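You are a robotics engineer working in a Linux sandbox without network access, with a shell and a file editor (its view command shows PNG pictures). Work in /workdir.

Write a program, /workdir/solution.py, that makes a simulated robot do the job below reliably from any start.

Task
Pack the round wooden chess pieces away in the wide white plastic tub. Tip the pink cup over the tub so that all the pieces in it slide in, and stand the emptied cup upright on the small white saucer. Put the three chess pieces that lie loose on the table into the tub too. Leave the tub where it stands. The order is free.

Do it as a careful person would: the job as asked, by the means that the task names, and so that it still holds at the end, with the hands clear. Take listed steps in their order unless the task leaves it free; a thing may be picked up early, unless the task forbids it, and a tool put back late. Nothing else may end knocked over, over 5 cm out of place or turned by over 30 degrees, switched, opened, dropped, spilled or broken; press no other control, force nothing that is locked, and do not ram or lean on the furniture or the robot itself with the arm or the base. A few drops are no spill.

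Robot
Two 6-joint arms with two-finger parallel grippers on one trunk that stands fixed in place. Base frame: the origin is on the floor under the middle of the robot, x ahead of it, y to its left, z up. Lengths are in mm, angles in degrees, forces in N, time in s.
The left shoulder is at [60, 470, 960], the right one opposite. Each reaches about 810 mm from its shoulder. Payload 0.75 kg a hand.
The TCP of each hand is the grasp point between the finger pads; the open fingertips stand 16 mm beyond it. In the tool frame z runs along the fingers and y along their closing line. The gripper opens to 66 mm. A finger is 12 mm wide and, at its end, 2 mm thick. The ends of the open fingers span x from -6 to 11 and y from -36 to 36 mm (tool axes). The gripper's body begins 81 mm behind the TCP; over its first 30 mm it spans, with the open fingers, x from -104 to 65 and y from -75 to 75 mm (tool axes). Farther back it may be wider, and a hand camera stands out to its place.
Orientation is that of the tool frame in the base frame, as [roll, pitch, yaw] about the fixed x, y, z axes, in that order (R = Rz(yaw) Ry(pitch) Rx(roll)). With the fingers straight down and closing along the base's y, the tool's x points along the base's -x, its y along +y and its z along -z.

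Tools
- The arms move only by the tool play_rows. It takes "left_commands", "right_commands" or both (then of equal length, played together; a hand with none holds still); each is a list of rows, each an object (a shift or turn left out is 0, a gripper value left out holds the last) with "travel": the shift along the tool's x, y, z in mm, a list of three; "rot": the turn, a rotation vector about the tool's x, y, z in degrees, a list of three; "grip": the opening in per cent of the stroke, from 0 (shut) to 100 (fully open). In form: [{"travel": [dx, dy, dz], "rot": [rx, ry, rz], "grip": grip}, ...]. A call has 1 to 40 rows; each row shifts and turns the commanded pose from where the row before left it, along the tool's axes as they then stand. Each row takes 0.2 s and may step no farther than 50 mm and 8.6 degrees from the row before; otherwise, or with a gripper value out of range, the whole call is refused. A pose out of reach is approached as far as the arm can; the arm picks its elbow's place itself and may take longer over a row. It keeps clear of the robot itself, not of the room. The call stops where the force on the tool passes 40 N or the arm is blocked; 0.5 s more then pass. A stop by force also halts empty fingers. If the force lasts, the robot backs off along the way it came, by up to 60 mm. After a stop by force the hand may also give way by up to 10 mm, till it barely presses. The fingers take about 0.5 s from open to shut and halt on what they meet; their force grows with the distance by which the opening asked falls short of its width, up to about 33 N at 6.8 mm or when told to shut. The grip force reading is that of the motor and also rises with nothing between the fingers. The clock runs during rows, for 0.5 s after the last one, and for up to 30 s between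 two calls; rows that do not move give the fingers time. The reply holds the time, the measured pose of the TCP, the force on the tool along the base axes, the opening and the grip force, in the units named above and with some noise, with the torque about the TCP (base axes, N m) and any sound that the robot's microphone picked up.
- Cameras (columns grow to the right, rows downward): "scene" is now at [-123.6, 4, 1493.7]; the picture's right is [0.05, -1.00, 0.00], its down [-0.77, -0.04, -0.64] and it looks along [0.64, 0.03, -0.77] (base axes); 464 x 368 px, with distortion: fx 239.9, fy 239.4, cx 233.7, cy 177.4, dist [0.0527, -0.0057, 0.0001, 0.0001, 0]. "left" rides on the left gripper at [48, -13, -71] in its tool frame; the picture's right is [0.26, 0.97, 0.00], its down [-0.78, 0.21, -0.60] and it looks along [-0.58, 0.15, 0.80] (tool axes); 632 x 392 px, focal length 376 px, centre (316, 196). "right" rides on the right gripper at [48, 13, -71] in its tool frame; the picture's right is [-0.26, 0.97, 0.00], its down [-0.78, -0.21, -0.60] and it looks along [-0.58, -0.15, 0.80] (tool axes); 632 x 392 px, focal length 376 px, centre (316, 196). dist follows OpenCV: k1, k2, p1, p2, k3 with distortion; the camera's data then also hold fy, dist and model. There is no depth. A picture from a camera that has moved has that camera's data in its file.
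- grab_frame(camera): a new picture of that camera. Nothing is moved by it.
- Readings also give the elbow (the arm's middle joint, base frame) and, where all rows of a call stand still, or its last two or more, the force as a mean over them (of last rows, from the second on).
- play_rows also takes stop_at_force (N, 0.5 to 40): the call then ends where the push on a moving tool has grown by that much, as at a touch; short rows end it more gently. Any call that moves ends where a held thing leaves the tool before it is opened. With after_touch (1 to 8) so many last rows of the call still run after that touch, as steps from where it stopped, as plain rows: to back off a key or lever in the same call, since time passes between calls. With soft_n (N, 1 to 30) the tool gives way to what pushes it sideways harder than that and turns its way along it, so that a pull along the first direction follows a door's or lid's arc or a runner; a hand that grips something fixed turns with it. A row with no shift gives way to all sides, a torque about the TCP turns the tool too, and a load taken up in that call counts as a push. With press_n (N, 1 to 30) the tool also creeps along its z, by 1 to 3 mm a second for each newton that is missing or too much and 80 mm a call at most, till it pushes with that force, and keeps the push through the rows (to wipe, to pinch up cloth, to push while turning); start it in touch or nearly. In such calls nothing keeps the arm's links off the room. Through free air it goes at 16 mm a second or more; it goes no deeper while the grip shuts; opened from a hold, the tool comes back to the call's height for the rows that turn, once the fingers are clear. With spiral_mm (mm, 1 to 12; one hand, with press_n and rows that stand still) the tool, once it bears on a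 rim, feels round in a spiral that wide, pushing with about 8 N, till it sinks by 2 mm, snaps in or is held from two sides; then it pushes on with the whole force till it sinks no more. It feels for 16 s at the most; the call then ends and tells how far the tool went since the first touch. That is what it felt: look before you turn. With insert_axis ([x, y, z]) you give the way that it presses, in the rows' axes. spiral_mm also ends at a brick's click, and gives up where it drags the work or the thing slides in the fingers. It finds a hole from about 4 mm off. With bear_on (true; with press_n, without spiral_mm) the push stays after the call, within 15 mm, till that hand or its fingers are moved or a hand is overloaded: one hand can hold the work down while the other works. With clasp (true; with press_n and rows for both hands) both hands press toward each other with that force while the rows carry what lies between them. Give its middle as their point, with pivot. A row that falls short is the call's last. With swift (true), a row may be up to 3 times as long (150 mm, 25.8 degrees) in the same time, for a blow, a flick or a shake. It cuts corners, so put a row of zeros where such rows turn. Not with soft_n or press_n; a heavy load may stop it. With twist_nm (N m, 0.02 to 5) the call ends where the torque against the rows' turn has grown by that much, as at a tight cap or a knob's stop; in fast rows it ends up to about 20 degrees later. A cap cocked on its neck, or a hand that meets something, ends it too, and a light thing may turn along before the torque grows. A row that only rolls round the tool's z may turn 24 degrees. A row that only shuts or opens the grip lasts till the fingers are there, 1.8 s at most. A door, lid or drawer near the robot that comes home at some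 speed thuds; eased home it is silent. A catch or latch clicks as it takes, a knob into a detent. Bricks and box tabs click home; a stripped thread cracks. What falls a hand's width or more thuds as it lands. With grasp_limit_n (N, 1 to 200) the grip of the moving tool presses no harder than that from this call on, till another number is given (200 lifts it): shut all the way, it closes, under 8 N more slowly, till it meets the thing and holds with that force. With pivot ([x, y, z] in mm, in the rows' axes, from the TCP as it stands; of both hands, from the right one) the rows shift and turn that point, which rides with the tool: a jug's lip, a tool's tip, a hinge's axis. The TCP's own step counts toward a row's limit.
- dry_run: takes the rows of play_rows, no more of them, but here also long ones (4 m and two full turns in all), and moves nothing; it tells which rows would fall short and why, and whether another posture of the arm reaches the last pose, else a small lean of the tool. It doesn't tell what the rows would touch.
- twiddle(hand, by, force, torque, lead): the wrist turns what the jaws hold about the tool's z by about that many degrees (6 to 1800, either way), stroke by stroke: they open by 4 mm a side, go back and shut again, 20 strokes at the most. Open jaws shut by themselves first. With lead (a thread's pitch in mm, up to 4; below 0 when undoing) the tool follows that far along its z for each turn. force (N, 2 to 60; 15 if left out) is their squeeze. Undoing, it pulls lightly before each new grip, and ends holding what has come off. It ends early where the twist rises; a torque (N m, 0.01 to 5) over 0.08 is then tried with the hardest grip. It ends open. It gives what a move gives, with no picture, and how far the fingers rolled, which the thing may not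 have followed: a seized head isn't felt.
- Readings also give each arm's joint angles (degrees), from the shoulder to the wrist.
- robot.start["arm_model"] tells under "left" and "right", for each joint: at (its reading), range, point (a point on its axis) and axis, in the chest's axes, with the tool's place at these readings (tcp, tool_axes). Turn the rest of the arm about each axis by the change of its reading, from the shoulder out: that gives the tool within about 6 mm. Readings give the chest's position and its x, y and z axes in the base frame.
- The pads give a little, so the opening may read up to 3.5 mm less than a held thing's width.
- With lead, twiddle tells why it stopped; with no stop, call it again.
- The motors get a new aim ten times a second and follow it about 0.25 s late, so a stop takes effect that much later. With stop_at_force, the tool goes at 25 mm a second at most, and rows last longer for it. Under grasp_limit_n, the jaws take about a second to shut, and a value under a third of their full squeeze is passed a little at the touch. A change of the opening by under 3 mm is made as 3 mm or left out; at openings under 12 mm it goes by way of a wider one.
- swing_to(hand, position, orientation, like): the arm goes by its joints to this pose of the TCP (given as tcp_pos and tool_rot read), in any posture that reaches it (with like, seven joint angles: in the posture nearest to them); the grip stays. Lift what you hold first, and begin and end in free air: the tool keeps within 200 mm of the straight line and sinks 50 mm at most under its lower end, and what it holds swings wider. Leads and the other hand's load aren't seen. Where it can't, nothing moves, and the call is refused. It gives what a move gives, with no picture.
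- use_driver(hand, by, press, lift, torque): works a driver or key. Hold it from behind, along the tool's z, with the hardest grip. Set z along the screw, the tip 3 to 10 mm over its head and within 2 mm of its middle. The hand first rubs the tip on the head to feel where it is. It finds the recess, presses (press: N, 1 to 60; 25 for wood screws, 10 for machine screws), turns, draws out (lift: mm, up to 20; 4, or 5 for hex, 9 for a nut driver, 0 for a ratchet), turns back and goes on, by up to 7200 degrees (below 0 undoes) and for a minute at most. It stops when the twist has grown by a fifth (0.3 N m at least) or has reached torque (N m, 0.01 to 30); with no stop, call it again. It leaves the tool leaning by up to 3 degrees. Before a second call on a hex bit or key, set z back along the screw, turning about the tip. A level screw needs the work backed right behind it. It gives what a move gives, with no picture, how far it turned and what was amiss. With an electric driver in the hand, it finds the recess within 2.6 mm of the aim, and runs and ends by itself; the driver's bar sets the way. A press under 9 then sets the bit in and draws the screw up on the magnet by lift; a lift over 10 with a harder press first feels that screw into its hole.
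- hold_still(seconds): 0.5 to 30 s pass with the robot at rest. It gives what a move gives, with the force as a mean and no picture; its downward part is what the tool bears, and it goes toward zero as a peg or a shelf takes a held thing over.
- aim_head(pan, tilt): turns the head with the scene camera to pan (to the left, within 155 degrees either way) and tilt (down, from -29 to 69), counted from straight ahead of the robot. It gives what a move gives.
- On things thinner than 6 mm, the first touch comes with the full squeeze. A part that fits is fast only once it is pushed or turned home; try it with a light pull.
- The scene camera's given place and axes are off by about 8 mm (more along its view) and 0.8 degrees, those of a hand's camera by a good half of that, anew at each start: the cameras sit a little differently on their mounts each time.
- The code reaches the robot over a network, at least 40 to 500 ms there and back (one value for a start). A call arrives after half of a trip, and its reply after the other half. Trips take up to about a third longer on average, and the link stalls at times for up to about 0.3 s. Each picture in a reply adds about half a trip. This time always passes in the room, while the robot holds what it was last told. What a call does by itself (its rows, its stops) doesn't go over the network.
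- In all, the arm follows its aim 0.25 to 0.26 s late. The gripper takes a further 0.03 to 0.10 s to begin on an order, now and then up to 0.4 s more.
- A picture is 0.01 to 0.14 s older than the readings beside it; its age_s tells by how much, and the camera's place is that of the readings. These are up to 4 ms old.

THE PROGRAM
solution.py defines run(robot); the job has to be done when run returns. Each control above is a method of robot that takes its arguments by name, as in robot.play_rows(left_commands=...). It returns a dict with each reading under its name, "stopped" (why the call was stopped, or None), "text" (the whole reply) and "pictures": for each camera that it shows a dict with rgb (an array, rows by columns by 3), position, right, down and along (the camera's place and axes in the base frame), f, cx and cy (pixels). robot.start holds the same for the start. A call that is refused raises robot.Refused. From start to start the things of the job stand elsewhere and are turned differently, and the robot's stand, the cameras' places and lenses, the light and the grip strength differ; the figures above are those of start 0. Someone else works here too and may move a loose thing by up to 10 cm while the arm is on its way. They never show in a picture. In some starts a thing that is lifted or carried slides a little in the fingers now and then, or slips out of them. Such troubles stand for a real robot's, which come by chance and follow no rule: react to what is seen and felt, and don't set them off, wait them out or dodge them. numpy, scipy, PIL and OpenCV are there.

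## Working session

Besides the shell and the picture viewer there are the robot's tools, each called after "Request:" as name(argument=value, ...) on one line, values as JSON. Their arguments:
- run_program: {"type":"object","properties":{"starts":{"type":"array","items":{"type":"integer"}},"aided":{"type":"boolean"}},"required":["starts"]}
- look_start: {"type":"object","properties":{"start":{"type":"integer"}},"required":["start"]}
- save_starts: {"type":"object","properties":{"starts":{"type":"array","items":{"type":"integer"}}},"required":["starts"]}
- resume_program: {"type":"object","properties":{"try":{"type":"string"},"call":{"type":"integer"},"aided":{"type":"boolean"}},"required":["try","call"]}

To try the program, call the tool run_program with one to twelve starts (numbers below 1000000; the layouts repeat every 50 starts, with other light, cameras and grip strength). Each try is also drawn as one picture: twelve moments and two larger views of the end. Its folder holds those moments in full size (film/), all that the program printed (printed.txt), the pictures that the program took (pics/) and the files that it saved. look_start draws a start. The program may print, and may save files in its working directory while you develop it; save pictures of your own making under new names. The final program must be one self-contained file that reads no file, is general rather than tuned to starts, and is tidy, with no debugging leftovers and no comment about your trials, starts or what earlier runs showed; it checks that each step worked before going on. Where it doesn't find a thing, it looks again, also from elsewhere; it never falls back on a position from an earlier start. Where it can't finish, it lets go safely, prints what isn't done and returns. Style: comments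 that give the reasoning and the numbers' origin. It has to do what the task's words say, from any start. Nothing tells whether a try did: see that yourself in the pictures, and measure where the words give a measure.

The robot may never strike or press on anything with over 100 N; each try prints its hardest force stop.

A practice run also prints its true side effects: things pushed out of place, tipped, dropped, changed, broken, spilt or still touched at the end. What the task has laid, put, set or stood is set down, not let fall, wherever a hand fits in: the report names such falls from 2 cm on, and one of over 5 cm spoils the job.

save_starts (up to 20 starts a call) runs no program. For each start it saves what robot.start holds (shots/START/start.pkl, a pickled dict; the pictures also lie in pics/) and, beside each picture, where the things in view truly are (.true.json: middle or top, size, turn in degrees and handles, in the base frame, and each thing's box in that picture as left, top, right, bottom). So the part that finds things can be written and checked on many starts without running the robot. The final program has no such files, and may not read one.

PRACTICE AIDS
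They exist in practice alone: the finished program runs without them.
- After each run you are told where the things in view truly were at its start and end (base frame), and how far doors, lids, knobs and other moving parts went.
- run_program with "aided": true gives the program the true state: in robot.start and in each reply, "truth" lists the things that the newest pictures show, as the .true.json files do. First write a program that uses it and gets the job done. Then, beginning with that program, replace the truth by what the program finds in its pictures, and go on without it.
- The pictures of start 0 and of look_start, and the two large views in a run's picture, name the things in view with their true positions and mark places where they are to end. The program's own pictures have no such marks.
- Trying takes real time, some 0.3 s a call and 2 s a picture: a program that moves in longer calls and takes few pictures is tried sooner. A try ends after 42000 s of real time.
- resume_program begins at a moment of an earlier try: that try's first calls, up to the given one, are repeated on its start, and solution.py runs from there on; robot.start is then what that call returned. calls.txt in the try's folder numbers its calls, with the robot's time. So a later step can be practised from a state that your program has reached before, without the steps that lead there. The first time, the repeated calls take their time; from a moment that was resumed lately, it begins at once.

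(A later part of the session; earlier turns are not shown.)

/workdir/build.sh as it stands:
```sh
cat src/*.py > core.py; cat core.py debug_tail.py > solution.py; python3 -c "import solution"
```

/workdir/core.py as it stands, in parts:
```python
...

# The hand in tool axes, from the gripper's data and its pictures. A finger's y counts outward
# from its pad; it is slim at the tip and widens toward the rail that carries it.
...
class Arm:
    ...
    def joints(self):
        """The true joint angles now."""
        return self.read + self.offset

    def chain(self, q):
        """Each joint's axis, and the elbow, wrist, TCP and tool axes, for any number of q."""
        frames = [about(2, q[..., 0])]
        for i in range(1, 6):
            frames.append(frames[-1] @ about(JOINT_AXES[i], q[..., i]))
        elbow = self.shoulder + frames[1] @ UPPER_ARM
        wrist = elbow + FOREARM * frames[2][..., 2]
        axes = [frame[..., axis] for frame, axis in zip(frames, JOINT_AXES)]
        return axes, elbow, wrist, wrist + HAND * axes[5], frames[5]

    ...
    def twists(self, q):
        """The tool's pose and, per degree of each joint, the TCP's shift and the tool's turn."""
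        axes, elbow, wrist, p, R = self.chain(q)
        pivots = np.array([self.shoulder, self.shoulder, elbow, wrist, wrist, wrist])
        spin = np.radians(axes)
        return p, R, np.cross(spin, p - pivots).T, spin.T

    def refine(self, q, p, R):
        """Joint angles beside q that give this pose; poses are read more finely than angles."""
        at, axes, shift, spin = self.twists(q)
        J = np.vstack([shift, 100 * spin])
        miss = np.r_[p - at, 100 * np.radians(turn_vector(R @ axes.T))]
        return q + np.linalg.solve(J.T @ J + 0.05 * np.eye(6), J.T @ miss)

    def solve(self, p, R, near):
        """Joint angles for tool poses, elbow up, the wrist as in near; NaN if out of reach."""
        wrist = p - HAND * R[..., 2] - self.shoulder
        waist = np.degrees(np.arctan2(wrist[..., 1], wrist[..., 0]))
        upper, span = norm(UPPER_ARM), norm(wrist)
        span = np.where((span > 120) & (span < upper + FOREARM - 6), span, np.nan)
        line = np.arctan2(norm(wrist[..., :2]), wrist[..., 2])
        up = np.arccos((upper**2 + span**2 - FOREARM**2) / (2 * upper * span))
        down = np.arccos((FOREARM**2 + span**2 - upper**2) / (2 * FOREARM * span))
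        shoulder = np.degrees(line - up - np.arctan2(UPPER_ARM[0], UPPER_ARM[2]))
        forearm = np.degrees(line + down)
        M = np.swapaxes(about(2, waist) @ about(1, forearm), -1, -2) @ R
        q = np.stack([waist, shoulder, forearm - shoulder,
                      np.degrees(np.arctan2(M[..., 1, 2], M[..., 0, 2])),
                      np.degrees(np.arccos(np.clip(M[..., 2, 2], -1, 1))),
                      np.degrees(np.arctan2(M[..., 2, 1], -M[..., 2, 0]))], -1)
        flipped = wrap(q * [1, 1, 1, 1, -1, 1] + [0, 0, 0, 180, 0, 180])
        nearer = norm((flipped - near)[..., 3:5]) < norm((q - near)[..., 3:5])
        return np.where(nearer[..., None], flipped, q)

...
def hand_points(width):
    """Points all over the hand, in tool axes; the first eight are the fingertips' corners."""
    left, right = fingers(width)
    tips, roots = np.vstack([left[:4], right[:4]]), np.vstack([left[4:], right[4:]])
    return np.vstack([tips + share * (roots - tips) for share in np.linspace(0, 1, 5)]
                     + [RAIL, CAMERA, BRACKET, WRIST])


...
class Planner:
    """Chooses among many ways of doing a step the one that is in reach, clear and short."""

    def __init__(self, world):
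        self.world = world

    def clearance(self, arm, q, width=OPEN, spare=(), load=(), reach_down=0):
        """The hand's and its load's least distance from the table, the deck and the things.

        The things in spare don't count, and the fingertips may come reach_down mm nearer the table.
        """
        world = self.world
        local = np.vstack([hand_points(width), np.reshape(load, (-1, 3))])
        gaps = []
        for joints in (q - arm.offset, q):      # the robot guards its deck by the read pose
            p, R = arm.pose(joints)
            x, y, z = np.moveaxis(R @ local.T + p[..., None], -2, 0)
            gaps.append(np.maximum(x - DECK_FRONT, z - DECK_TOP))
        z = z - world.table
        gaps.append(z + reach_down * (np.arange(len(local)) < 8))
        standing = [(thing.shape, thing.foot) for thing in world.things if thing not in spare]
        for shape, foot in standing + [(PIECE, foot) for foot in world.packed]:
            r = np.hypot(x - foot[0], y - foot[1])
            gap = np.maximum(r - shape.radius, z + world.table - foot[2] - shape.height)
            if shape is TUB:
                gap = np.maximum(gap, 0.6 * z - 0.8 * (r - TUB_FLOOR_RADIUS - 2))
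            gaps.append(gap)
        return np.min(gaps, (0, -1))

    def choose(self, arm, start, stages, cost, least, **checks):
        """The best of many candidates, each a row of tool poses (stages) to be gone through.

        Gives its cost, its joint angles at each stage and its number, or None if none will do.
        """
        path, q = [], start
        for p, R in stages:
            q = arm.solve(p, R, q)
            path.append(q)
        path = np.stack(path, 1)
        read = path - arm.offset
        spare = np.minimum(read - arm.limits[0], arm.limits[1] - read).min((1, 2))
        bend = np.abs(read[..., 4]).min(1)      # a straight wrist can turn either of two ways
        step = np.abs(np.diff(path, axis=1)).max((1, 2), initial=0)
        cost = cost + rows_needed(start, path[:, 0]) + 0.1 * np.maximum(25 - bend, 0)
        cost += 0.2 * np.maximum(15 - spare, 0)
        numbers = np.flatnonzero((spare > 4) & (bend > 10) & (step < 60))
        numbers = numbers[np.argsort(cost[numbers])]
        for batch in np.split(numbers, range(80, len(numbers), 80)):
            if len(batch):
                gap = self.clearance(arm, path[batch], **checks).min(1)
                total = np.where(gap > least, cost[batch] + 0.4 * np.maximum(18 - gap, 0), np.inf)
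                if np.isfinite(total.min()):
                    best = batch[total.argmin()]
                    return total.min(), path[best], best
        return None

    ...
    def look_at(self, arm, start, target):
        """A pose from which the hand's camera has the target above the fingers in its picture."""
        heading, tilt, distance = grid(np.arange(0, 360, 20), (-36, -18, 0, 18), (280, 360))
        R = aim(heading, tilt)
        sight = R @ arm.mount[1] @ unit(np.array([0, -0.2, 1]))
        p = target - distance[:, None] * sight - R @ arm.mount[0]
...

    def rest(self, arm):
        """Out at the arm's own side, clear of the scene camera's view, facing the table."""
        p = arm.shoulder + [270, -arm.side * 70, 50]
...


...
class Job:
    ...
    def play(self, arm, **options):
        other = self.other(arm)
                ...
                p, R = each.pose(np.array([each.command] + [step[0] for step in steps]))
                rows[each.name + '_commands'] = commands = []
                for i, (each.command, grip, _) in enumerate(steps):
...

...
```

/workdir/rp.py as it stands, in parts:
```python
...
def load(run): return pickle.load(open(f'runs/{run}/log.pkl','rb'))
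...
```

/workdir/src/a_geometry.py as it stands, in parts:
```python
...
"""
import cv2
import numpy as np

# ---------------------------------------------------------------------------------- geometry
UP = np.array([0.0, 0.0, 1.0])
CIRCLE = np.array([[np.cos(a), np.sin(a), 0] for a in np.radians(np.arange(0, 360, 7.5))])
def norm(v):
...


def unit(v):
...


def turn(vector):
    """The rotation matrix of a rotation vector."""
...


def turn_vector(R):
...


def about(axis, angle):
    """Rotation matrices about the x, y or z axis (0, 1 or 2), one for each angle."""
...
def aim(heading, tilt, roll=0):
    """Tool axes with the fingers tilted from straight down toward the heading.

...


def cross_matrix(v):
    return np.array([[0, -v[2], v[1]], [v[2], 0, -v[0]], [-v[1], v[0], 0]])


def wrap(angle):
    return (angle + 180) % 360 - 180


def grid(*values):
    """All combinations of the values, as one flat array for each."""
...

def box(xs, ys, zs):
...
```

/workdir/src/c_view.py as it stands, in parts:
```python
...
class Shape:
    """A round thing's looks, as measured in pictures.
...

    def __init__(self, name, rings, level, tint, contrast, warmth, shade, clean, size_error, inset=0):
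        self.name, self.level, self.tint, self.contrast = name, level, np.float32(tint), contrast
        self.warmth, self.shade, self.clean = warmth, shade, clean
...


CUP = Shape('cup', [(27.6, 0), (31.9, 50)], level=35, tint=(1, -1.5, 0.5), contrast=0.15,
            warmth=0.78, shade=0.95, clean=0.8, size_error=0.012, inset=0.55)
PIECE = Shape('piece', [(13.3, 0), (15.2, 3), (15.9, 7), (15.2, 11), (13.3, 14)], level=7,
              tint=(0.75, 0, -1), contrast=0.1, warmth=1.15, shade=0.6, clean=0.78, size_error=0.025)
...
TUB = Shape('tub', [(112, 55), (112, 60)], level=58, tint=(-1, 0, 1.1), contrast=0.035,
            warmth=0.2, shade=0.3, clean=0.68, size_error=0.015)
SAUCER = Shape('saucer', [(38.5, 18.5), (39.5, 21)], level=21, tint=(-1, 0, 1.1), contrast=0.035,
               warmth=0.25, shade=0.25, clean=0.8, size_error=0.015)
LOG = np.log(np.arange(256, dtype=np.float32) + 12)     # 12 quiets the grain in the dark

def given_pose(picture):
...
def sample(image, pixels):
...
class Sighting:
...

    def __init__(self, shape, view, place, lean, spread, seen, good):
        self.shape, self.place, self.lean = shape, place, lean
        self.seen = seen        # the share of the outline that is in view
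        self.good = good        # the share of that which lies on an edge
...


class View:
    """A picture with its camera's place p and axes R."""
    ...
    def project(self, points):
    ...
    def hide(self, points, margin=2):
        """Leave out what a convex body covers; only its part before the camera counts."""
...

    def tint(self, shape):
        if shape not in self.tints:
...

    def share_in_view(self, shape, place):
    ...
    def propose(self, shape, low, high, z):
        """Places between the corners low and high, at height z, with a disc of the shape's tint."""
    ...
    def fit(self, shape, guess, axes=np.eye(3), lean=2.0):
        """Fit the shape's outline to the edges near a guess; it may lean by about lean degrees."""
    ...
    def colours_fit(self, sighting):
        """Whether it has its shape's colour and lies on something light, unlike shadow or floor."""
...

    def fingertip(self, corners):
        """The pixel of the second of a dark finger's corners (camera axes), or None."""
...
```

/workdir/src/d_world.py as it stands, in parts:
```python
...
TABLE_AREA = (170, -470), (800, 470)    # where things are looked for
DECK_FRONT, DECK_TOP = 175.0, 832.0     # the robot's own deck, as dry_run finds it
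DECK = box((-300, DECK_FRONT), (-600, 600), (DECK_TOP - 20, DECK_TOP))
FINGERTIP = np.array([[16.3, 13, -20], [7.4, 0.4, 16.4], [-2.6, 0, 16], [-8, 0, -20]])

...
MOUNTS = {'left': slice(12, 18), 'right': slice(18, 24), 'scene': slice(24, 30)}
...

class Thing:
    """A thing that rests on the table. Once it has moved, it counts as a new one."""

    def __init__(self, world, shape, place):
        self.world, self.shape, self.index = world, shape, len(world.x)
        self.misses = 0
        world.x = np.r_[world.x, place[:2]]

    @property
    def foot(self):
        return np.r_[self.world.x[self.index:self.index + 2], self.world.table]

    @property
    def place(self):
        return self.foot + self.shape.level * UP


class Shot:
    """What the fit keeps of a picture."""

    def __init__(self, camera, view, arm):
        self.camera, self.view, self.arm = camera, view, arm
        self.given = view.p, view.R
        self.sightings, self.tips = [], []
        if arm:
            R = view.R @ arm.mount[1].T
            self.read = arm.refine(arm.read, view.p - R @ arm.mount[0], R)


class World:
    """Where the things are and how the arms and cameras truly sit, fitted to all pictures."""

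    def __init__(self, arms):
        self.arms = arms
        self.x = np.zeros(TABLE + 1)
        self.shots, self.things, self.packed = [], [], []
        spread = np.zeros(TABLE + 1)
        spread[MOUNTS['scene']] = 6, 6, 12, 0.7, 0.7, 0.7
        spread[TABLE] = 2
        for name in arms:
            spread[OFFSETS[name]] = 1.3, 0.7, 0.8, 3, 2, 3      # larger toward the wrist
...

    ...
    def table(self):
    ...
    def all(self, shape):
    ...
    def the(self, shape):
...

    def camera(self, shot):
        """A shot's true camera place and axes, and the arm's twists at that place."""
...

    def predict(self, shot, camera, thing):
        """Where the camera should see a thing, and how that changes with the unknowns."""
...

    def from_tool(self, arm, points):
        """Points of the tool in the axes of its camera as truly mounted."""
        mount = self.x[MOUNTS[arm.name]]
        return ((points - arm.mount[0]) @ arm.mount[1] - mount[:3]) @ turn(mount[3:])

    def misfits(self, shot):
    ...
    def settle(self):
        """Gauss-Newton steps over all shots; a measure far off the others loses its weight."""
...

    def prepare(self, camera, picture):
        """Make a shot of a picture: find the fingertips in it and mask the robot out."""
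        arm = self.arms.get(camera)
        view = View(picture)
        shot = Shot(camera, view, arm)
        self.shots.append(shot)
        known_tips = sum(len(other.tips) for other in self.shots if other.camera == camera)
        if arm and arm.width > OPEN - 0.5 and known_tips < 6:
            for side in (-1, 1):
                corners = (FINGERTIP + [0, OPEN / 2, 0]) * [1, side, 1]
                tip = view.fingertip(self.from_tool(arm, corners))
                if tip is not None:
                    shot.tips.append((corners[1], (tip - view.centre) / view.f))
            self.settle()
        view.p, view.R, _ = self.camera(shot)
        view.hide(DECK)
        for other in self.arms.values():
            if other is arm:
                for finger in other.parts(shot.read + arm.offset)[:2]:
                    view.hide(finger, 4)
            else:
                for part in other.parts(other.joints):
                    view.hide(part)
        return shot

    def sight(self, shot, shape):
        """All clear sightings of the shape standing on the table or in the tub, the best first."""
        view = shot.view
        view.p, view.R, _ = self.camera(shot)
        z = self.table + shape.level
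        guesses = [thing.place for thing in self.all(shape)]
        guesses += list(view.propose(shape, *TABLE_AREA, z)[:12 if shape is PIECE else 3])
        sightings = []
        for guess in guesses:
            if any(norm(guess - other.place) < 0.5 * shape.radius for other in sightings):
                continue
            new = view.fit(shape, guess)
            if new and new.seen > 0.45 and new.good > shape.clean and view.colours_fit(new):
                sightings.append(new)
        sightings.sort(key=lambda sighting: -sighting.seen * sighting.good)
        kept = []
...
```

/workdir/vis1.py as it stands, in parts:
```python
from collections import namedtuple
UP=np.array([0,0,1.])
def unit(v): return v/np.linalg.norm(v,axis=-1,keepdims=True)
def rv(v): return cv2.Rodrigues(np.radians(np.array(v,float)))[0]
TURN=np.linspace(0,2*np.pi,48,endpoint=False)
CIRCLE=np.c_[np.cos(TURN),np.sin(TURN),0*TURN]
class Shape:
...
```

```bash
cd /workdir && python3 - <<'E'
import pickle
L=pickle.load(open('runs/009_start3/log.pkl','rb'))
for n,k,o in L[:4]:
    print(n,{a:b for a,b in o.items() if a not in('pictures','truth','arm_model','text')})
print(L[2][2]['truth'])
E
```

```text
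start {'stopped': None, 'clock': 0.0, 'left_tcp_pos': [330.9, 126.6, 1046.2], 'left_tool_rot': [179.4, -0.4, 180.0], 'left_wrist_force': [1.0, -0.6, -0.6], 'left_moment': [-0.02, -0.02, 0.01], 'left_gripper_width': 66.0, 'left_finger_force': 0.0, 'left_joint angles': [51.7, 16.1, 0.0, 71.2, 0.0, 93.5, 51.7], 'left_elbow': [147.3, 359.9, 1231.9], 'right_tcp_pos': [274.3, -93.4, 1070.1], 'right_tool_rot': [-179.3, -0.4, -180.0], 'right_wrist_force': [0.6, -0.1, 0.2], 'right_moment': [-0.02, 0.05, -0.02], 'right_gripper_width': 66.0, 'right_finger_force': 0.0, 'right_joint angles': [60.3, 15.6, 0.0, 67.3, 0.1, 97.9, 60.3], 'right_elbow': [128.1, -350.0, 1232.9], 'chest position': [-0.0, 0.1, 959.9], 'chest axes': [[1.0, 0.0, 0.0], [0.0, 1.0, 0.0], [0.0, 0.0, 1.0]], 'head pan, tilt': [6.0, 53.7]}
play_rows {'stopped': None, 'clock': 1.7, 'left_tcp_pos': [332.8, 399.8, 1013.7], 'left_tool_rot': [178.6, 1.3, 114.3], 'left_wrist_force': [11.7, -2.0, 5.6], 'left_moment': [0.15, 0.38, -0.03], 'left_gripper_width': 66.0, 'left_finger_force': 0.0, 'left_joint angles': [14.4, -15.0, 0.0, 115.0, 0.1, 78.2, -51.4], 'left_elbow': [40.0, 475.0, 1264.9], 'right_tcp_pos': [449.1, -198.9, 796.8], 'right_tool_rot': [178.5, 1.5, -151.8], 'right_wrist_force': [4.2, 3.3, 4.1], 'right_moment': [-0.15, 0.1, 0.07], 'right_gripper_width': 66.0, 'right_finger_force': 0.1, 'right_joint angles': [34.3, 35.6, 0.0, 89.5, 1.7, 53.3, 5.1], 'right_elbow': [244.1, -344.0, 1169.0], "left joints allow a turn about the tool's z of": [120.0, -220.0], "right joints allow a turn about the tool's z of": [170.0, -180.0], 'chest position': [-0.0, 0.1, 959.9], 'chest axes': [[1.0, 0.0, 0.0], [0.0, 1.0, 0.0], [0.0, 0.0, 1.0]], 'head pan, tilt': [6.0, 53.7]}
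grab_frame {'stopped': None, 'taken': ''}
play_rows {'stopped': None, 'clock': 4.9, 'left_tcp_pos': [331.6, 402.0, 1012.3], 'left_tool_rot': [178.7, 1.2, 114.0], 'left_wrist_force': [11.2, -3.9, 3.3], 'left_mean force': [11.52, -3.86, 4.18], 'left_moment': [0.17, 0.36, -0.03], 'left_gripper_width': 66.0, 'left_finger_force': 0.1, 'left_joint angles': [14.0, -15.2, 0.0, 115.4, 0.1, 78.1, -52.0], 'left_elbow': [39.0, 475.2, 1265.2], 'right_tcp_pos': [436.5, -192.8, 750.0], 'right_tool_rot': [179.4, 2.1, -151.0], 'right_wrist_force': [4.2, 3.4, 8.8], 'right_mean force': [3.75, 2.18, 7.08], 'right_moment': [-0.43, 0.33, 0.04], 'right_gripper_width': 30.1, 'right_finger_force': 30.3, 'right_joint angles': [36.2, 40.0, 0.0, 92.3, 0.5, 45.6, 6.9], 'right_elbow': [252.0, -329.1, 1151.9], "right joints allow a turn about the tool's z of": [170.0, -180.0], 'chest position': [-0.2, 0.1, 959.9], 'chest axes': [[1.0, 0.0, 0.0002], [0.0, 1.0, 0.0], [-0.0002, 0.0, 1.0]], 'head pan, tilt': [6.0, 53.7]}
[{'name': 'plastic cup', 'centre': [400.0, 200.0, 755.0], 'size': [64.0, 64.0, 50.0], 'yaw': 90.0, 'tilt': 0, 'foot_top_z': [730.0, 780.0]}, {'name': 'coconut basin', 'centre': [530.0, 0.0, 760.0], 'size': [213.0, 213.0, 61.0], 'yaw': 90.0, 'tilt': 0, 'foot_top_z': [730.0, 791.0]}, {'name': 'red adviser chess piece', 'centre': [400.0, 200.0, 755.0], 'size': [32.0, 30.0, 14.0], 'yaw': 90.0, 'tilt': 0, 'foot_top_z': [748.0, 762.0]}, {'name': 'red elephant chess piece', 'centre': [400.0, 200.0, 741.0], 'size': [32.0, 30.0, 14.0], 'yaw': 90.0, 'tilt': 0, 'foot_top_z': [734.0, 748.0]}, {'name': 'dipping dish', 'centre': [258.0, 227.0, 741.0], 'size': [80.0, 80.0, 22.0], 'yaw': 100.0, 'tilt': 0, 'foot_top_z': [730.0, 752.0]}, {'name': 'black general chess piece', 'centre': [431.0, -204.0, 737.0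], 'size': [32.0, 30.0, 14.0], 'yaw': -90.0, 'tilt': 0, 'foot_top_z': [730.0, 744.0]}, {'name': 'black elephant chess piece', 'centre': [355.0, 5.0, 737.0], 'size': [32.0, 30.0, 14.0], 'yaw': 44.0, 'tilt': 0, 'foot_top_z': [730.0, 744.0]}, {'name': 'red horse chess piece', 'centre': [280.0, -109.0, 737.0], 'size': [32.0, 30.0, 14.0], 'yaw': 4.0, 'tilt': 0, 'foot_top_z': [730.0, 744.0]}, {'name': 'folding table', 'centre': [450.0, 0.0, 365.0], 'size': [800.0, 600.0, 730.0], 'yaw': 90.0, 'tilt': 0, 'foot_top_z': [0.0, 730.0]}, {'name': 'detergent tablet', 'centre': [670.0, -40.0, 743.0], 'size': [30.0, 36.0, 18.0], 'yaw': 90.0, 'tilt': 0, 'foot_top_z': [734.0, 752.0]}, {'name': 'detergent tablet', 'centre': [670.0, 0.0, 743.0], 'size': [30.0, 36.0, 18.0], 'yaw': 90.0, 'tilt': 0, 'foot_top_z': [734.0, 752.0]}, {'name': 'detergent tablet tray', 'centre': [670.0, 0.0, 737.0], 'size': [130.0, 50.0, 14.0], 'yaw': 90.0, 'tilt': 0, 'foot_top_z': [730.0, 744.0]}, {'name': 'detergent tablet', 'centre': [670.0, 40.0, 743.0], 'size': [30.0, 36.0, 18.0], 'yaw': 90.0, 'tilt': 0, 'foot_top_z': [734.0, 752.0]}]
```

```bash
cd /workdir && mkdir -p old && cp -r src old/src_draft && python3 - <<'E'
import re
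s=open('src/a_geometry.py').read()
s=s.replace("import cv2\nimport numpy as np\n","from collections import namedtuple\nfrom functools import partial\n\nimport cv2\nimport numpy as np\n")
s=s.replace('''def cross_matrix(v):''','''def upright(axis):
    """Tool axes at heading 0 in which an axis, given in tool axes, points straight up."""
    side = unit(np.cross(axis, [0, 0, 1]))
    return np.array([np.cross(side, axis), side, axis])


def heading_of(v):
    return np.degrees(np.arctan2(v[..., 1], v[..., 0]))


def apart(a, b):
    """The distance as seen from above."""
    return norm((a - b)[..., :2])


def cross_matrix(v):''')
s=s.replace('''def wrap(angle):
    return (angle + 180) % 360 - 180


''','')
open('src/a_geometry.py','w').write(s)
E
cat > src/b_arm.py <<'E'
# --------------------------------------------------------------------------------------- arm

# The links as arm_model gives them, with the arm standing straight up at zero readings.
UPPER_ARM = np.array([59.5, 0, 300])
FOREARM = 300.0
HAND = 199.8
JOINT_AXES = (2, 1, 1, 2, 1, 2)

# The hand in tool axes, from the gripper's data and its pictures. A finger's y counts outward
# from its pad; it is slim at the tip and widens toward the rail that carries it.
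FINGER = np.array([[7.4, 0, 16.4], [-2.6, 0, 16], [7.4, 2, 16], [-2.6, 2, 16],
                   [22, 0, -50], [-19, 0, -50], [22, 26, -50], [-19, 26, -50]])
BODY = np.vstack([box((-20, 20), np.linspace(-75, 75, 7), (-68, -111)),     # rail
                  box((40, 66), (-30, 0, 30), (-58, -105)),                 # camera
                  box((-104, -62), (-22, 22), (-92, -135)),                 # bracket
                  box((-33, 33), (-33, 33), (-111, -170, -230))])           # wrist
OPEN = 66.0

# A joint stops short of its aim by its friction, and the arm's weight pulls on the shoulder and
# the elbow. These are the gaps between commanded and read angles after a move either way, and
# for an arm that has not moved yet. The shoulder's grows with each mm that the wrist is out.
LAG_RISING = np.array([0.15, 0.4, 0.15, 0.3, 0.25, 0.3])
LAG_FALLING = np.array([-0.15, 0, -0.85, -0.3, -0.35, -0.3])
LAG_PER_REACH = np.array([0, -0.0039, 0, 0, 0, 0])
LAG_UNMOVED = np.array([0, -0.35, -0.3, 0, 0, 0])

# Paces, as the most mm and degrees in one row of 0.2 s.
FREE, CARRY, GENTLE = (100, 20), (60, 15), (24, 7)

Row = namedtuple('Row', 'command grip joints')


def fingers(width):
    return [(FINGER + [0, width / 2, 0]) * [1, side, 1] for side in (-1, 1)]


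def beside(q, other):
    """Whether two postures are so alike that the hand is within some 3 cm and 15 degrees."""
    return (np.abs(q - other) < (3, 4, 6, 20, 8, 20)).all(-1)


class Load:
    """A thing in the hand: its place and axes in tool axes, and the opening that holds it."""

    def __init__(self, thing, p, R, width):
        self.shape, self.width = thing.shape, width
        self.place = (thing.place - p) @ R * [1, 0, 1]      # the jaws centre it
        self.axes = R.T @ thing.axes

    @property
    def points(self):
        return self.shape.points[::4] @ self.axes.T + self.place

    @property
    def tilt(self):
        """The tool's tilt at roll 0 with which it stands upright."""
        return np.degrees(np.arctan2(-self.axes[0, 2], -self.axes[2, 2]))


class Arm:
    """One arm's kinematics, state and queued rows. Its joint angles all count right-handed."""

    def __init__(self, name, start):
        model = start['arm_model'][name]
        self.name = name
        self.used = [i for i, axis in enumerate(model['axis']) if norm(axis) > 0.5]
        self.sign = np.where(np.equal(JOINT_AXES, 2), np.sign(model['axis'][0][2]), 1)
        self.limits = np.sort(np.array(model['range'])[self.used] * self.sign[:, None]).T
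        self.shoulder = np.add(start['chest position'], model['point'][1])
        self.offset = np.zeros(6)       # true joint angles less the read ones
        self.load = None
        self.queue = []
        self.take_reading(start)
        self.command, self.lag = self.read + LAG_UNMOVED, LAG_UNMOVED
        p, R = self.pose(self.read)
        position, axes = given_pose(start['pictures'][name])
        self.mount = R.T @ (position - p), R.T @ axes

    def take_reading(self, reply):
        roll, pitch, yaw = reply[self.name + '_tool_rot']
        R = about(2, yaw) @ about(1, pitch) @ about(0, roll)
        q = np.array(reply[self.name + '_joint angles'])[self.used] * self.sign
        self.read = self.refine(q, reply[self.name + '_tcp_pos'], R)
        self.width = reply[self.name + '_gripper_width']

    @property
    def joints(self):
        """The true joint angles now."""
        return self.read + self.offset

    @property
    def goal(self):
        """The true joint angles after the queued rows."""
        return self.queue[-1].joints if self.queue else self.joints

    def chain(self, q):
        """Each joint's axis, and the elbow, wrist, TCP and tool axes, for any number of q."""
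        frames = [about(2, q[..., 0])]
        for i in range(1, 6):
            frames.append(frames[-1] @ about(JOINT_AXES[i], q[..., i]))
        elbow = self.shoulder + frames[1] @ UPPER_ARM
        wrist = elbow + FOREARM * frames[2][..., 2]
        axes = [frame[..., axis] for frame, axis in zip(frames, JOINT_AXES)]
        return axes, elbow, wrist, wrist + HAND * axes[5], frames[5]

    def pose(self, q):
        return self.chain(q)[3:]

    def twists(self, q):
        """The tool's pose and, per degree of each joint, the TCP's shift and the tool's turn."""
        axes, elbow, wrist, p, R = self.chain(q)
        pivots = np.array([self.shoulder, self.shoulder, elbow, wrist, wrist, wrist])
        spin = np.radians(axes)
        return p, R, np.cross(spin, p - pivots).T, spin.T

    def refine(self, q, p, R):
        """Joint angles beside q that give this pose; poses are read more finely than angles."""
        at, axes, shift, spin = self.twists(q)
        J = np.vstack([shift, 100 * spin])
        miss = np.r_[p - at, 100 * np.radians(turn_vector(R @ axes.T))]
        return q + np.linalg.solve(J.T @ J + 0.05 * np.eye(6), J.T @ miss)

    def solve(self, p, R):
        """Joint angles for tool poses, NaN if out of reach.

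        The wrist always bends the same way, so that no move passes through its straight pose.
        """
        wrist = p - HAND * R[..., 2] - self.shoulder
        waist = heading_of(wrist)
        upper, span = norm(UPPER_ARM), norm(wrist)
        span = np.where((span > 120) & (span < upper + FOREARM - 6), span, np.nan)
        line = np.arctan2(norm(wrist[..., :2]), wrist[..., 2])
        up = np.arccos((upper**2 + span**2 - FOREARM**2) / (2 * upper * span))
        down = np.arccos((FOREARM**2 + span**2 - upper**2) / (2 * FOREARM * span))
        shoulder = np.degrees(line - up - np.arctan2(UPPER_ARM[0], UPPER_ARM[2]))
        forearm = np.degrees(line + down)
        M = np.swapaxes(about(2, waist) @ about(1, forearm), -1, -2) @ R
        return np.stack([waist, shoulder, forearm - shoulder, heading_of(M[..., 2]),
                         np.degrees(np.arccos(np.clip(M[..., 2, 2], -1, 1))),
                         np.degrees(np.arctan2(M[..., 2, 1], -M[..., 2, 0]))], -1)

    def shifted(self, q, by):
        """The posture with the tool shifted, or q itself where the joints don't allow that."""
        p, R = self.pose(q)
        new = self.solve(p + by, R)
        read = new - self.offset
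        allowed = (read > self.limits[0]) & (read < self.limits[1]) & (np.abs(new - q) < 90)
        return new if allowed.all() else q

    def parts(self, q):
        """Corner points of the arm's convex parts: fingers and load, then hand and links."""
        _, elbow, wrist, p, R = self.chain(q)
        cube = box(*[(-28, 28)] * 3)
        front = fingers(self.width) + ([self.load.points] if self.load else [])
        return ([part @ R.T + p for part in front],
                [BODY @ R.T + p] + [np.vstack([cube + end, cube + elbow])
                                    for end in (wrist, self.shoulder)])

    def move(self, q, pace, grip=None, creep=False):
        """Queue rows to the true joint angles q.

        To creep is to go on a little as the last call went, with the lag which that one showed.
        """
        start = self.goal
        step = q - start
        reach = apart(self.chain(q)[2], self.shoulder)
        lag = np.where(step > 0, LAG_RISING, LAG_FALLING + reach * LAG_PER_REACH)
        lag = self.command - self.read if creep else np.where(np.abs(step) < 0.3, self.lag, lag)
        if pace is GENTLE and not creep and np.abs(lag - self.lag).max() > 0.9:
            # A joint that turns back would start late, and the hand would leave its line.
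            self.queue.append(Row(start - self.offset + lag, grip, start))
        self.lag = lag
        p, R = self.pose(start + np.linspace(0, 1, 7)[:, None] * step)
        swing = max(norm(turn_vector(a.T @ b)) for a, b in zip(R, R[1:]))
        count = max(6 * norm(np.diff(p, axis=0)).max() / pace[0], 6 * swing / pace[1],
                    np.abs(step).max() / 25)
        for joints in np.linspace(start, q, int(count) + 2)[1:]:
            self.queue.append(Row(joints - self.offset + lag, grip, joints))

    def stay(self, grip=None):
        self.queue.append(Row(self.queue[-1].command if self.queue else self.command, grip, self.goal))

    def take_rows(self, count):
        """The next rows of the queue in the form that play_rows takes."""
        while len(self.queue) < count:
            self.stay()
        rows, self.queue = self.queue[:count], self.queue[count:]
        p, R = self.pose(np.array([self.command] + [row.command for row in rows]))
        self.command = rows[-1].command
        return [{'travel': (R[i].T @ (p[i + 1] - p[i])).tolist(),
                 'rot': turn_vector(R[i].T @ R[i + 1]).tolist(),
                 **({} if row.grip is None else {'grip': row.grip})} for i, row in enumerate(rows)]

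    def drop_rows(self, stopped):
        """After a stop the robot aims at the read pose; out of reach it keeps its last aim."""
        self.queue = []
        if stopped:
            self.lag = np.zeros(6)
        self.command = self.read + self.lag


E
python3 - <<'E'
s=open('/workdir/src/c_view.py').read()
s=s.replace('''    def __init__(self, name, rings, level, tint, contrast, warmth, shade, clean, size_error, inset=0):
''','''    def __init__(self, name, rings, level, tint, contrast, warmth=0, shade=0, clean=0.8,
                 size_error=0.012, inset=0):
''')
s=s.replace("warmth=0.78, shade=0.95, clean=0.8, size_error=0.012, inset=0.55)","warmth=0.78, shade=0.95, inset=0.55)")
s=s.replace("warmth=0.25, shade=0.25, clean=0.8, size_error=0.015)\n","""warmth=0.25, shade=0.25, size_error=0.015)
# Seen from the hand that holds it, the cup shows its rim and, paler than the wall, its floor.
CUP_RIM = Shape('rim', [(31.7, 50)], level=50, tint=CUP.tint, contrast=0.15, clean=0.6)
CUP_FLOOR = Shape('floor', [(24.6, 4)], level=4, tint=(-1, 1.5, 0), contrast=0.1)
CUP_SEAT = 12.0     # how high the cup's foot stands in the saucer's bowl
TUB_FLOOR = 4.0     # its height; it is flat out to a radius of 60
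""")
s=s.replace('''    def __init__(self, shape, view, place, lean, spread, seen, good):
        self.shape, self.place, self.lean = shape, place, lean
''','''    def __init__(self, shape, view, place, axes, spread, seen, good):
        self.shape, self.place, self.axes = shape, place, axes
        self.settled = place    # its place at the height at which it must be resting
''')
s=s.replace('''    def tint(self, shape):''','''    def hide_dark(self):
        dark = np.uint8(self.rgb.max(2) < 60)
        self.hidden |= cv2.dilate(cv2.erode(dark, np.ones((5, 5))), np.ones((11, 11)))
        self.tints = {}

    def tint(self, shape):''')
s=s.replace('''    def fingertip(self, corners):''','''    def disc(self, middle, radius, axes=np.eye(3)):
        """The log colours all over a disc."""
        points = np.vstack([radius * share * CIRCLE for share in np.sqrt(np.linspace(0.01, 1, 20))])
        return sample(self.log, self.project(points @ axes.T + middle)[None])[0]

    def fingertip(self, corners):''')
open('/workdir/src/c_view.py','w').write(s)

s=open('/workdir/src/d_world.py').read()
a=s.index('class Thing:'); b=s.index('class World:')
s=s[:a]+'''class Thing:
    """A thing at rest. Once it has moved, it counts as a new one."""

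    def __init__(self, world, shape, place):
        self.world, self.shape, self.index = world, shape, len(world.x)
        self.height, self.axes = place[2] - world.table, np.eye(3)
        self.seen_closely_by = set()
        self.misses = 0
        world.x = np.r_[world.x, place[:2]]
        world.things.append(self)

    @property
    def place(self):
        return np.r_[self.world.x[self.index:self.index + 2], self.world.table + self.height]

    @property
    def foot(self):
        return self.place - self.shape.level * self.axes[:, 2]

    @property
    def points(self):
        return self.shape.points @ self.axes.T + self.place


class Shot:
    """A picture, and what the fit takes from it."""

    def __init__(self, camera, picture, arm):
        self.camera, self.picture, self.arm = camera, picture, arm
        self.view = View(picture)
        self.given = p, R = given_pose(picture)
        self.sightings, self.tips, self.packed = [], [], 0
        if arm:
            R = R @ arm.mount[1].T
            self.read = arm.refine(arm.read, p - R @ arm.mount[0], R)

    def things(self, shape):
        return [thing for thing, _, _ in self.sightings if thing.shape is shape]


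'''+s[b:]
s=s.replace('''        self.shots, self.things, self.packed = [], [], []
''','''        self.shots, self.things = [], []
        self.packed = []        # the feet of the pieces in the tub
        self.lost_at = {}       # for each shape, where one was last missed
''')
s=s.replace('''    def camera(self, shot):''','''    def forget(self, thing):
        if thing in self.things:
            self.things.remove(thing)
            self.lost_at[thing.shape] = thing.place

    def camera(self, shot):''')
s=s.replace('''    def from_tool(self, arm, points):
        """Points of the tool in the axes of its camera as truly mounted."""
        mount = self.x[MOUNTS[arm.name]]
        return ((points - arm.mount[0]) @ arm.mount[1] - mount[:3]) @ turn(mount[3:])
''','''    def mount(self, arm):
        """The true place and axes of an arm's camera, in tool axes."""
        (p, R), error = arm.mount, self.x[MOUNTS[arm.name]]
        return p + R @ error[:3], R @ turn(error[3:])

    def from_tool(self, arm, points):
        p, R = self.mount(arm)
        return (points - p) @ R
''')
a=s.index('    def prepare(self')
s=s[:a]+'''    def prepare(self, camera, picture):
        """Make a shot of a picture: find the fingertips in it and mask the robot out."""
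        arm = self.arms.get(camera)
        shot = Shot(camera, picture, arm)
        view = shot.view
        self.shots.append(shot)
        known_tips = sum(len(other.tips) for other in self.shots if other.camera == camera)
        if arm and arm.width > OPEN - 0.5 and known_tips < 6:
            for side in (-1, 1):
                corners = (FINGERTIP + [0, OPEN / 2, 0]) * [1, side, 1]
                tip = view.fingertip(self.from_tool(arm, corners))
                if tip is not None:
                    shot.tips.append((corners[1], (tip - view.centre) / view.f))
            self.settle()
        view.p, view.R, _ = self.camera(shot)
        view.hide(DECK)
        if arm and arm.load:
            view.hide_dark()        # the drive of shut fingers comes into the picture
        for other in self.arms.values():
            if other is arm:
                for part in arm.parts(shot.read + arm.offset)[0]:
                    view.hide(part, 4)
            else:
                for part in sum(other.parts(other.joints), []):
                    view.hide(part)
        return shot

    def sight(self, shot, shape):
        """All clear sightings of the shape at rest on the table, the best first."""
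        view = shot.view
        view.p, view.R, _ = self.camera(shot)
        z = self.table + shape.level
        guesses = [(thing.place, thing.axes, True) for thing in self.all(shape)]
        if shape is CUP:
            guesses += [(saucer.foot + (CUP_SEAT + CUP.level) * UP, np.eye(3), False)
                        for saucer in self.all(SAUCER)]
        guesses += [(place, np.eye(3), False)
                    for place in view.propose(shape, *TABLE_AREA, z)[:12 if shape is PIECE else 3]]
        sightings = []
        for guess, axes, known in guesses:
            if any(norm(guess - other.place) < 0.5 * shape.radius for other in sightings):
                continue
            # On the saucer the cup may stand aslant, which shows only from close by.
            aslant = guess[2] > z + 5 and norm(guess - view.p) < CLOSE
            new = view.fit(shape, guess, axes, 15 if aslant else 2)
            if not new or new.good < shape.clean or new.seen < (0.3 if known else 0.45):
                continue
            sure = known and norm(new.place - guess) < shape.radius
            if sure or (shape is PIECE and new.size > 16 and new.good > 0.9) or view.colours_fit(new):
                # Its size must suit its height, which rules out the room behind the table.
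                ray = new.place - view.p
                down = max(-ray[2], 1e-6)
                scale = (view.p[2] - guess[2]) / down
                new.settled, new.axes = view.p + scale * ray, new.axes if aslant else axes
                if abs(scale - 1) < 0.1 + 1 / new.size + 0.05 * norm(ray[:2]) / down:
                    sightings.append(new)
        kept = []
        for new in sorted(sightings, key=lambda sighting: -sighting.seen * sighting.good):
            if all(apart(new.settled, other.settled) > shape.radius for other in kept):
                kept.append(new)
        return kept

    def mismatch(self, shot, sighting, thing):
        """How far a sighting lies from a known thing, in squared spreads."""
        expected, J = self.predict(shot, self.camera(shot), thing)
        spread = np.eye(len(self.x)) * 25       # for things that no fit has taken in yet
        spread[:len(self.spread), :len(self.spread)] = np.minimum(self.spread, 1e4)
        miss = sighting.vector - expected
        return miss @ np.linalg.solve(J @ spread @ J.T + sighting.spread, miss)

    def record(self, shot, sighting, thing=None):
        thing = thing or Thing(self, sighting.shape, sighting.settled)
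        thing.axes, thing.misses = sighting.axes, 0
        if norm(sighting.vector) < CLOSE:
            thing.seen_closely_by.add(shot.camera)
        whiten = np.linalg.inv(np.linalg.cholesky(sighting.spread))
        shot.sightings.append((thing, sighting.vector, whiten))

    def see_vessels(self, shot):
        """Note the tub, cup and saucer. There is one of each, so one seen elsewhere has moved."""
        for shape in (TUB, CUP, SAUCER):
            if any(arm.load and arm.load.shape is shape for arm in self.arms.values()):
                continue
            known, sightings = self.the(shape), self.sight(shot, shape)
            if shape is SAUCER:
                sightings = [new for new in sightings if not self.within(shot.view, new, TUB)]
            same = [new for new in sightings if known and self.mismatch(shot, new, known) < 30]
            if same:
                self.record(shot, same[0], known)
            elif sightings and not (known and apart(sightings[0].settled, known.place)
                                    < (0.14 if sightings[0].seen > 0.6 else 0.5) * shape.radius):
                self.forget(known)
                self.record(shot, sightings[0])
            if shape is CUP:
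                for cup in shot.things(CUP):
                    shot.view.hide(cup.points)
        self.settle()

    def within(self, view, sighting, shape):
        """Whether a sighting lies within the outline of the known thing of that shape."""
        return any(cv2.pointPolygonTest(cv2.convexHull(np.float32(view.project(thing.points))),
                                        tuple(view.project(sighting.place)), False) > 0
                   for thing in self.all(shape))

    def see_pieces(self, shot):
        """Note the loose pieces and those in the tub, and forget those that are plainly gone."""
        view = shot.view
        unseen = self.all(PIECE)
        for new in self.sight(shot, PIECE):
            misfit = {thing: self.mismatch(shot, new, thing) for thing in unseen}
            nearest = min(misfit, key=misfit.get, default=None)
            if self.within(view, new, TUB):
                if new.size > 12:       # from farther off, a piece's print passes for a piece
                    foot = new.settled + (TUB_FLOOR - PIECE.level) * UP
                    self.packed = [old for old in self.packed if apart(old, foot) > 25] + [foot]
                    shot.packed += 1
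            elif nearest and misfit[nearest] < 30:
                unseen.remove(nearest)
                self.record(shot, new, nearest)
            elif new.seen * new.good > 0.6 and not self.within(view, new, CUP):
                self.things = [thing for thing in self.things
                               if thing not in unseen or apart(thing.place, new.settled) > 22]
                self.record(shot, new)
        self.settle()
        for vessel in self.all(TUB) + self.all(CUP) + self.all(SAUCER):
            view.hide(np.vstack([vessel.points, 0.55 * vessel.shape.radius * CIRCLE + vessel.foot]))
            self.things = [thing for thing in self.things if thing.shape is not PIECE
                           or apart(thing.place, vessel.place) > 0.75 * vessel.shape.radius]
        for thing in unseen:
            if not (shot.arm and shot.arm.load) and view.share_in_view(PIECE, thing.place) == 1:
                thing.misses += 1
                if thing.misses >= 2 or norm(thing.place - view.p) < 200:
                    self.forget(thing)

    def see_hold(self, shot):
        """Measure how the cup sits in the fingers now. Tells whether it is seen to be empty."""
        load, view = shot.arm.load, View(shot.picture)
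        view.p, view.R = self.mount(shot.arm)
        axis = load.axes[:, 2]
        guess = load.place + (CUP_RIM.level - CUP.level) * axis
        for slid in ((0, 0, 0), (0, 0, 10), (-10, 0, 0), (10, 0, 0), (0, 0, -10)):
            rim = view.fit(CUP_RIM, guess + slid, load.axes)
            if rim and rim.good > CUP_RIM.clean:
                break
        else:
            return False
        floor = view.fit(CUP_FLOOR, rim.place + (CUP_FLOOR.level - CUP_RIM.level) * axis, load.axes)
        if floor and floor.good > CUP_FLOOR.clean:
            axis = unit(rim.place - floor.place)
        load.place, load.axes = rim.place + (CUP.level - CUP_RIM.level) * axis, upright(axis).T
        # Pink has no more green than blue; wood has a quarter more.
        _, green, blue = view.disc(rim.place, 0.9 * CUP_RIM.radius, load.axes).T
        return np.nanpercentile(green - blue, 97) < 0.12


'''
s=s.replace('''FINGERTIP = np.array(''','''CLOSE = 260.0                           # a hand's camera nearer than this tells places to 2 mm
FINGERTIP = np.array(''')
open('/workdir/src/d_world.py','w').write(s)
E
cat > src/e_plan.py <<'E'
# ---------------------------------------------------------------------------------- planning

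# The tool's tilt when it takes the cup, the best first: steeper, the pour needs a rising hand;
# flatter, the bracket under the hand nears the table.
CUP_TILTS = (46, 36, 54)
CUP_WIDTH = 58.0        # the opening that holds it
CUP_TIP = 126.0         # the cup's wall then slopes by 41 degrees, well over wood's friction
CUP_CARRY = 116.0       # the TCP's height at which the cup's foot is 2 cm over the tub's rim
BEFORE_CUP = np.array([-62.0, 0, 32])   # the TCP from its grasp, with the cup in full view

Plan = namedtuple('Plan', 'cost arm path')


def hand_points(width):
    """Points all over the hand, in tool axes; the first eight are the fingertips' corners."""
    left, right = fingers(width)
    tips, roots = np.vstack([left[:4], right[:4]]), np.vstack([left[4:], right[4:]])
    return np.vstack([tips + share * (roots - tips) for share in np.linspace(0, 1, 5)] + [BODY])


def rows_needed(start, q):
    """About how many rows a move takes, which is the unit of all costs."""
    return np.abs((q - start) / [12, 10, 12, 18, 18, 22]).max(-1)


def cheapest(plans):
    return min(filter(None, plans), key=lambda plan: plan.cost, default=None)


def letting_go(load):
    """The opening that frees a load."""
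    return min(load.width + 14, OPEN)


class Planner:
    """Chooses among many ways of doing a step the one that is in reach, clear and short."""

    def __init__(self, world):
        self.world = world

    def clearance(self, arm, q, load=None, spare=(), touch_down=False):
        """The hand's and its load's least distance from the table, the deck and the things.

        The things in spare don't count; with touch_down, fingertips and load may meet the table.
        """
        world = self.world
        local = hand_points(letting_go(load) if load else OPEN)
        low = np.arange(len(local)) < 8
        if load:
            local, low = np.vstack([local, load.points]), np.r_[low, [True] * len(load.points)]
        gaps = []
        for joints in (q - arm.offset, q):      # the robot guards its deck by the read pose
            p, R = arm.pose(joints)
            x, y, z = np.moveaxis(R @ local.T + p[..., None], -2, 0)
            gaps.append(np.maximum(x - DECK_FRONT, z - DECK_TOP))
        gaps.append(z - world.table + 30 * (low & touch_down))
        standing = [(thing.shape, thing.foot) for thing in world.things if thing not in spare]
        for shape, foot in standing + [(PIECE, foot) for foot in world.packed]:
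            r, h = np.hypot(x - foot[0], y - foot[1]), z - foot[2]
            gap = np.maximum(r - shape.radius, h - shape.height)
            if shape is TUB:        # its wall flares from radius 62 inside and 75 outside
                gap = np.max([gap, 0.8 * (62 + 0.75 * h - r), 0.85 * (r - 75 - 0.62 * h)], 0)
            gaps.append(gap)
        return np.min(gaps, (0, -1))

    def choose(self, arm, start, stages, cost, least, **checks):
        """The best of many candidates, each a row of tool poses (stages) to be gone through."""
        path = np.stack([arm.solve(p, R) for p, R in stages], 1)
        read = path - arm.offset
        room = np.minimum(read - arm.limits[0], arm.limits[1] - read).min((1, 2))
        bend = read[..., 4].min(1)      # a nearly straight wrist has to whirl for a small move
        step = np.abs(np.diff(path, axis=1)).max((1, 2), initial=0)
        cost = (cost + rows_needed(start, path[:, 0]) + 3 * ~beside(start, path[:, 0])
                + 0.5 * rows_needed(path[:, :-1], path[:, 1:]).sum(1)
                + 0.1 * np.maximum(25 - bend, 0) + 0.2 * np.maximum(15 - room, 0))
        numbers = np.flatnonzero((room > 4) & (bend > 10) & (step < 60))
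        numbers = numbers[np.argsort(cost[numbers])]
        best = None
        for first in range(0, len(numbers), 40):
            batch = numbers[first:first + 40]
            if best and (best.cost <= cost[batch[0]] or first >= 160):
                break
            gap = self.clearance(arm, path[batch], **checks).min(1)
            total = np.where(gap > least, cost[batch] + 0.4 * np.maximum(18 - gap, 0), np.inf)
            if np.isfinite(total.min()):
                best = cheapest([best, Plan(total.min(), arm, path[batch[total.argmin()]])])
        return best

    def route(self, arm, start, goal):
        """Postures to pass from start to goal, rising no higher than it takes to be clear."""
        shares = np.linspace(0, 1, 15)
        options = []
        for rise, fall in sorted(zip(*grid(*[(0, 45, 90, 150)] * 2)), key=sum):
            a, b = arm.shifted(start, rise * UP), arm.shifted(goal, fall * UP)
            path = [a] * bool(rise) + [b] * bool(fall) + [goal]
            gap = self.clearance(arm, a + shares[:, None] * (b - a), arm.load)
            # Near its ends a route may be as tight as they are, but it has to widen from there.
            need = np.minimum(22, np.minimum(gap[0] + 100 * shares, gap[-1] + 100 * (1 - shares)) - 2)
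            if beside(start, goal) or (np.all(gap >= need) and gap[2:-2].min() > 12):
                return path
            options.append((gap[1:-1].min(), path))
        return max(options, key=lambda option: option[0])[1]

    def pick(self, arm, piece, avoid=()):
        """Hover over a piece, come near and grip it, best not along the closing lines in avoid."""
        heading, tilt = grid(np.arange(0, 360, 15), (0, -12, 12, -24, 24, -36, 36, -45, 45))
        R = aim(heading, tilt)
        # The fingertips just reach the table, and the pads' middle line goes through the piece's.
        p = piece.foot + (0.5 - (R[:, 2] @ FINGER[:2].T).min(1))[:, None] * UP
        along = (p[:, 2] - piece.place[2]) / -R[:, 2, 2]
        p -= (along[:, None] * R[..., 2] + 2.5 * R[..., 0]) * [1, 1, 0]
        cost = np.abs(tilt) / 6 + sum(8 * (R[..., 1] @ line)**2 for line in avoid)
        stages = [(p - 45 * R[..., 2] + 8 * R[..., 0], R), (p - 20 * R[..., 2], R), (p, R)]
        return self.choose(arm, arm.goal, stages, cost, 3, spare=[piece], touch_down=True)

    def put(self, arm, start, load, feet, cost):
        """Hover over one of the feet, come near and hold the piece just above it."""
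        spot, heading, tilt = grid(np.arange(len(feet)), np.arange(0, 360, 30), np.arange(-36, 37, 12))
        R = aim(heading, tilt)
        lowest = (R[:, 2] @ np.vstack([FINGER[:2], load.points]).T).min(1)
        p = feet[spot] - R @ load.place * [1, 1, 0] + (3.5 - lowest)[:, None] * UP
        return self.choose(arm, start, [(p + 78 * UP, R), (p + 22 * UP, R), (p, R)],
                           cost[spot] + np.abs(tilt - load.tilt) / 4, 2, load=load, touch_down=True)

    def tub_spots(self):
        """Spots on the tub's flat floor and their costs; the middle would block the others."""
        feet = self.world.the(TUB).foot + TUB_FLOOR * UP + np.vstack([30 * CIRCLE[::4], [0, 0, 0]])
        cost = np.r_[np.zeros(len(feet) - 1), 4]
        return feet, cost + sum(np.maximum(44 - apart(feet, foot), 0) for foot in self.world.packed)

    def table_spots(self, load):
        """Spots of bare table that both arms reach, for handing a thing over, and their costs."""
        world = self.world
        feet = box(np.arange(300, 451, 37.5), np.arange(-200, 201, 40), [world.table])
        cost = apart(feet, np.array([340, 0, 0])) / 25
        for thing in world.things:
            cost += np.maximum(thing.shape.radius + load.shape.radius + 60 - apart(feet, thing.foot), 0)
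        view = next(shot.view for shot in world.shots if shot.camera == 'scene')
        for i, foot in enumerate(feet):     # whatever else lies there shows in colour
            red, _, blue = view.disc(foot, load.shape.radius + 20).T
            cost[i] += 10 * min(np.nan_to_num(np.std(red - blue), nan=1), 0.3) / 0.3
        best = np.argsort(cost)[:12]
        return feet[best], cost[best]

    def take_cup(self, arm, cup, tilt, side):
        """Look at the cup, put the fingers round it and lift it.

        With the camera on top, the last joint is at its stop when the hand points straight away
        from the shoulder. So the hand points to one side of that, and stays there till the pour.
        """
        heading = heading_of(cup.place - arm.shoulder) + side * np.arange(3, 120, 6)
        R = cup.axes @ aim(heading, tilt, 180)
        p = np.tile(cup.place, (len(R), 1))
        stages = [(p + cup.axes @ about(2, heading) @ BEFORE_CUP, R), (p, R), (p + 50 * UP, R)]
        return self.choose(arm, arm.goal, stages, 0, 4, spare=[cup])

    def pour(self, arm, start, load, tip=CUP_TIP):
        """Carry the cup upright over the tub (four stages) and roll it over there (seven).

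        The pieces leave toward the hand and land some 6 cm behind the TCP. So the TCP goes past
        the tub's middle, which also lets the hand dip into the tub and shortens their fall.
        """
        tub = self.world.the(TUB)
        p, R = arm.pose(start)
        p, facing, tilt = np.r_[p[:2], tub.foot[2]], heading_of(R[:, 2]), -load.tilt
        turned, way, height, past = grid(np.arange(-96, 97, 12), (-1, 1), (98, 112, 126, 140),
                                         (50, 32, 15))
        over = tub.foot + past[:, None] * about(2, facing + turned)[..., 0]
        stages = [(p + share * (over - p) + CUP_CARRY * UP, aim(facing + share * turned, tilt, 180))
                  for share in np.linspace(0, 1, 4)]
        for share in np.linspace(0, 1, 8)[1:]:
            stages.append((over + (CUP_CARRY + (height - CUP_CARRY) * share)[:, None] * UP,
                           aim(facing + turned, tilt + (tip - 2 * tilt) * share, 180 + 170 * way * share)))
        return self.choose(arm, start, stages, height / 8 - past / 6, 10, load=load,
                           spare=self.world.all(CUP))

    def stand(self, arm, start, load, feet, cost):
        """Hover with the cup over one of the feet, come near, set it down, back off and rise."""
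        spot, heading = grid(np.arange(len(feet)), np.arange(0, 360, 6))
        R = about(2, heading) @ upright(load.axes[:, 2])
        p = feet[spot] + (CUP.level + 3) * UP - R @ load.place
        back = p + about(2, heading) @ BEFORE_CUP
        stages = [(p + 42 * UP, R), (p + 11 * UP, R), (p, R), (back, R), (back + 50 * UP, R)]
        return self.choose(arm, start, stages, cost[spot], 3, load=load, touch_down=True,
                           spare=self.world.all(CUP) + self.world.all(SAUCER))

    def saucer_spot(self):
        return self.world.the(SAUCER).foot[None] + CUP_SEAT * UP, np.zeros(1)

    def look_at(self, arm, target):
        """A pose from which the hand's camera has the target above the fingers in its picture."""
        heading, tilt, distance = grid(np.arange(0, 360, 20), (-36, -18, 0, 18), (250, 330))
        R = aim(heading, tilt)
        sight = R @ arm.mount[1] @ unit(np.array([0, -0.2, 1]))
        p = target - distance[:, None] * sight - R @ arm.mount[0]
        return self.choose(arm, arm.goal, [(p, R)], 6 * sight[:, 2], 40)

    @staticmethod
    def rest(arm):
        """Out at the arm's own side, clear of the scene camera's view, facing the table."""
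        side = np.sign(arm.shoulder[1])
        return arm.solve(arm.shoulder + [270, -70 * side, 50], aim(-70 * side, 0))


E
cat > src/f_job.py <<'E'
# --------------------------------------------------------------------------------------- job

LOOSE_PIECES = 3
PIECE_WIDTH = 30.0      # the opening that holds a piece
CUP_FORCE = 12          # N: some twenty times the weight of the filled cup, and easy on its wall
HAND_OVER = 30          # the cost of setting a thing down for the other arm


class Stopped(Exception):
    """A move ended before its last row, or the hand has lost its load."""


class CannotGoOn(Exception):
    """There is no way to do the next step."""


class Job:
    def __init__(self, robot):
        self.robot = robot
        self.arms = [Arm(name, robot.start) for name in ('left', 'right')]
        self.world = World({arm.name: arm for arm in self.arms})
        self.plan = Planner(self.world)
        self.active = self.arms[0]
        self.put_away = 0           # loose pieces known to be in the tub
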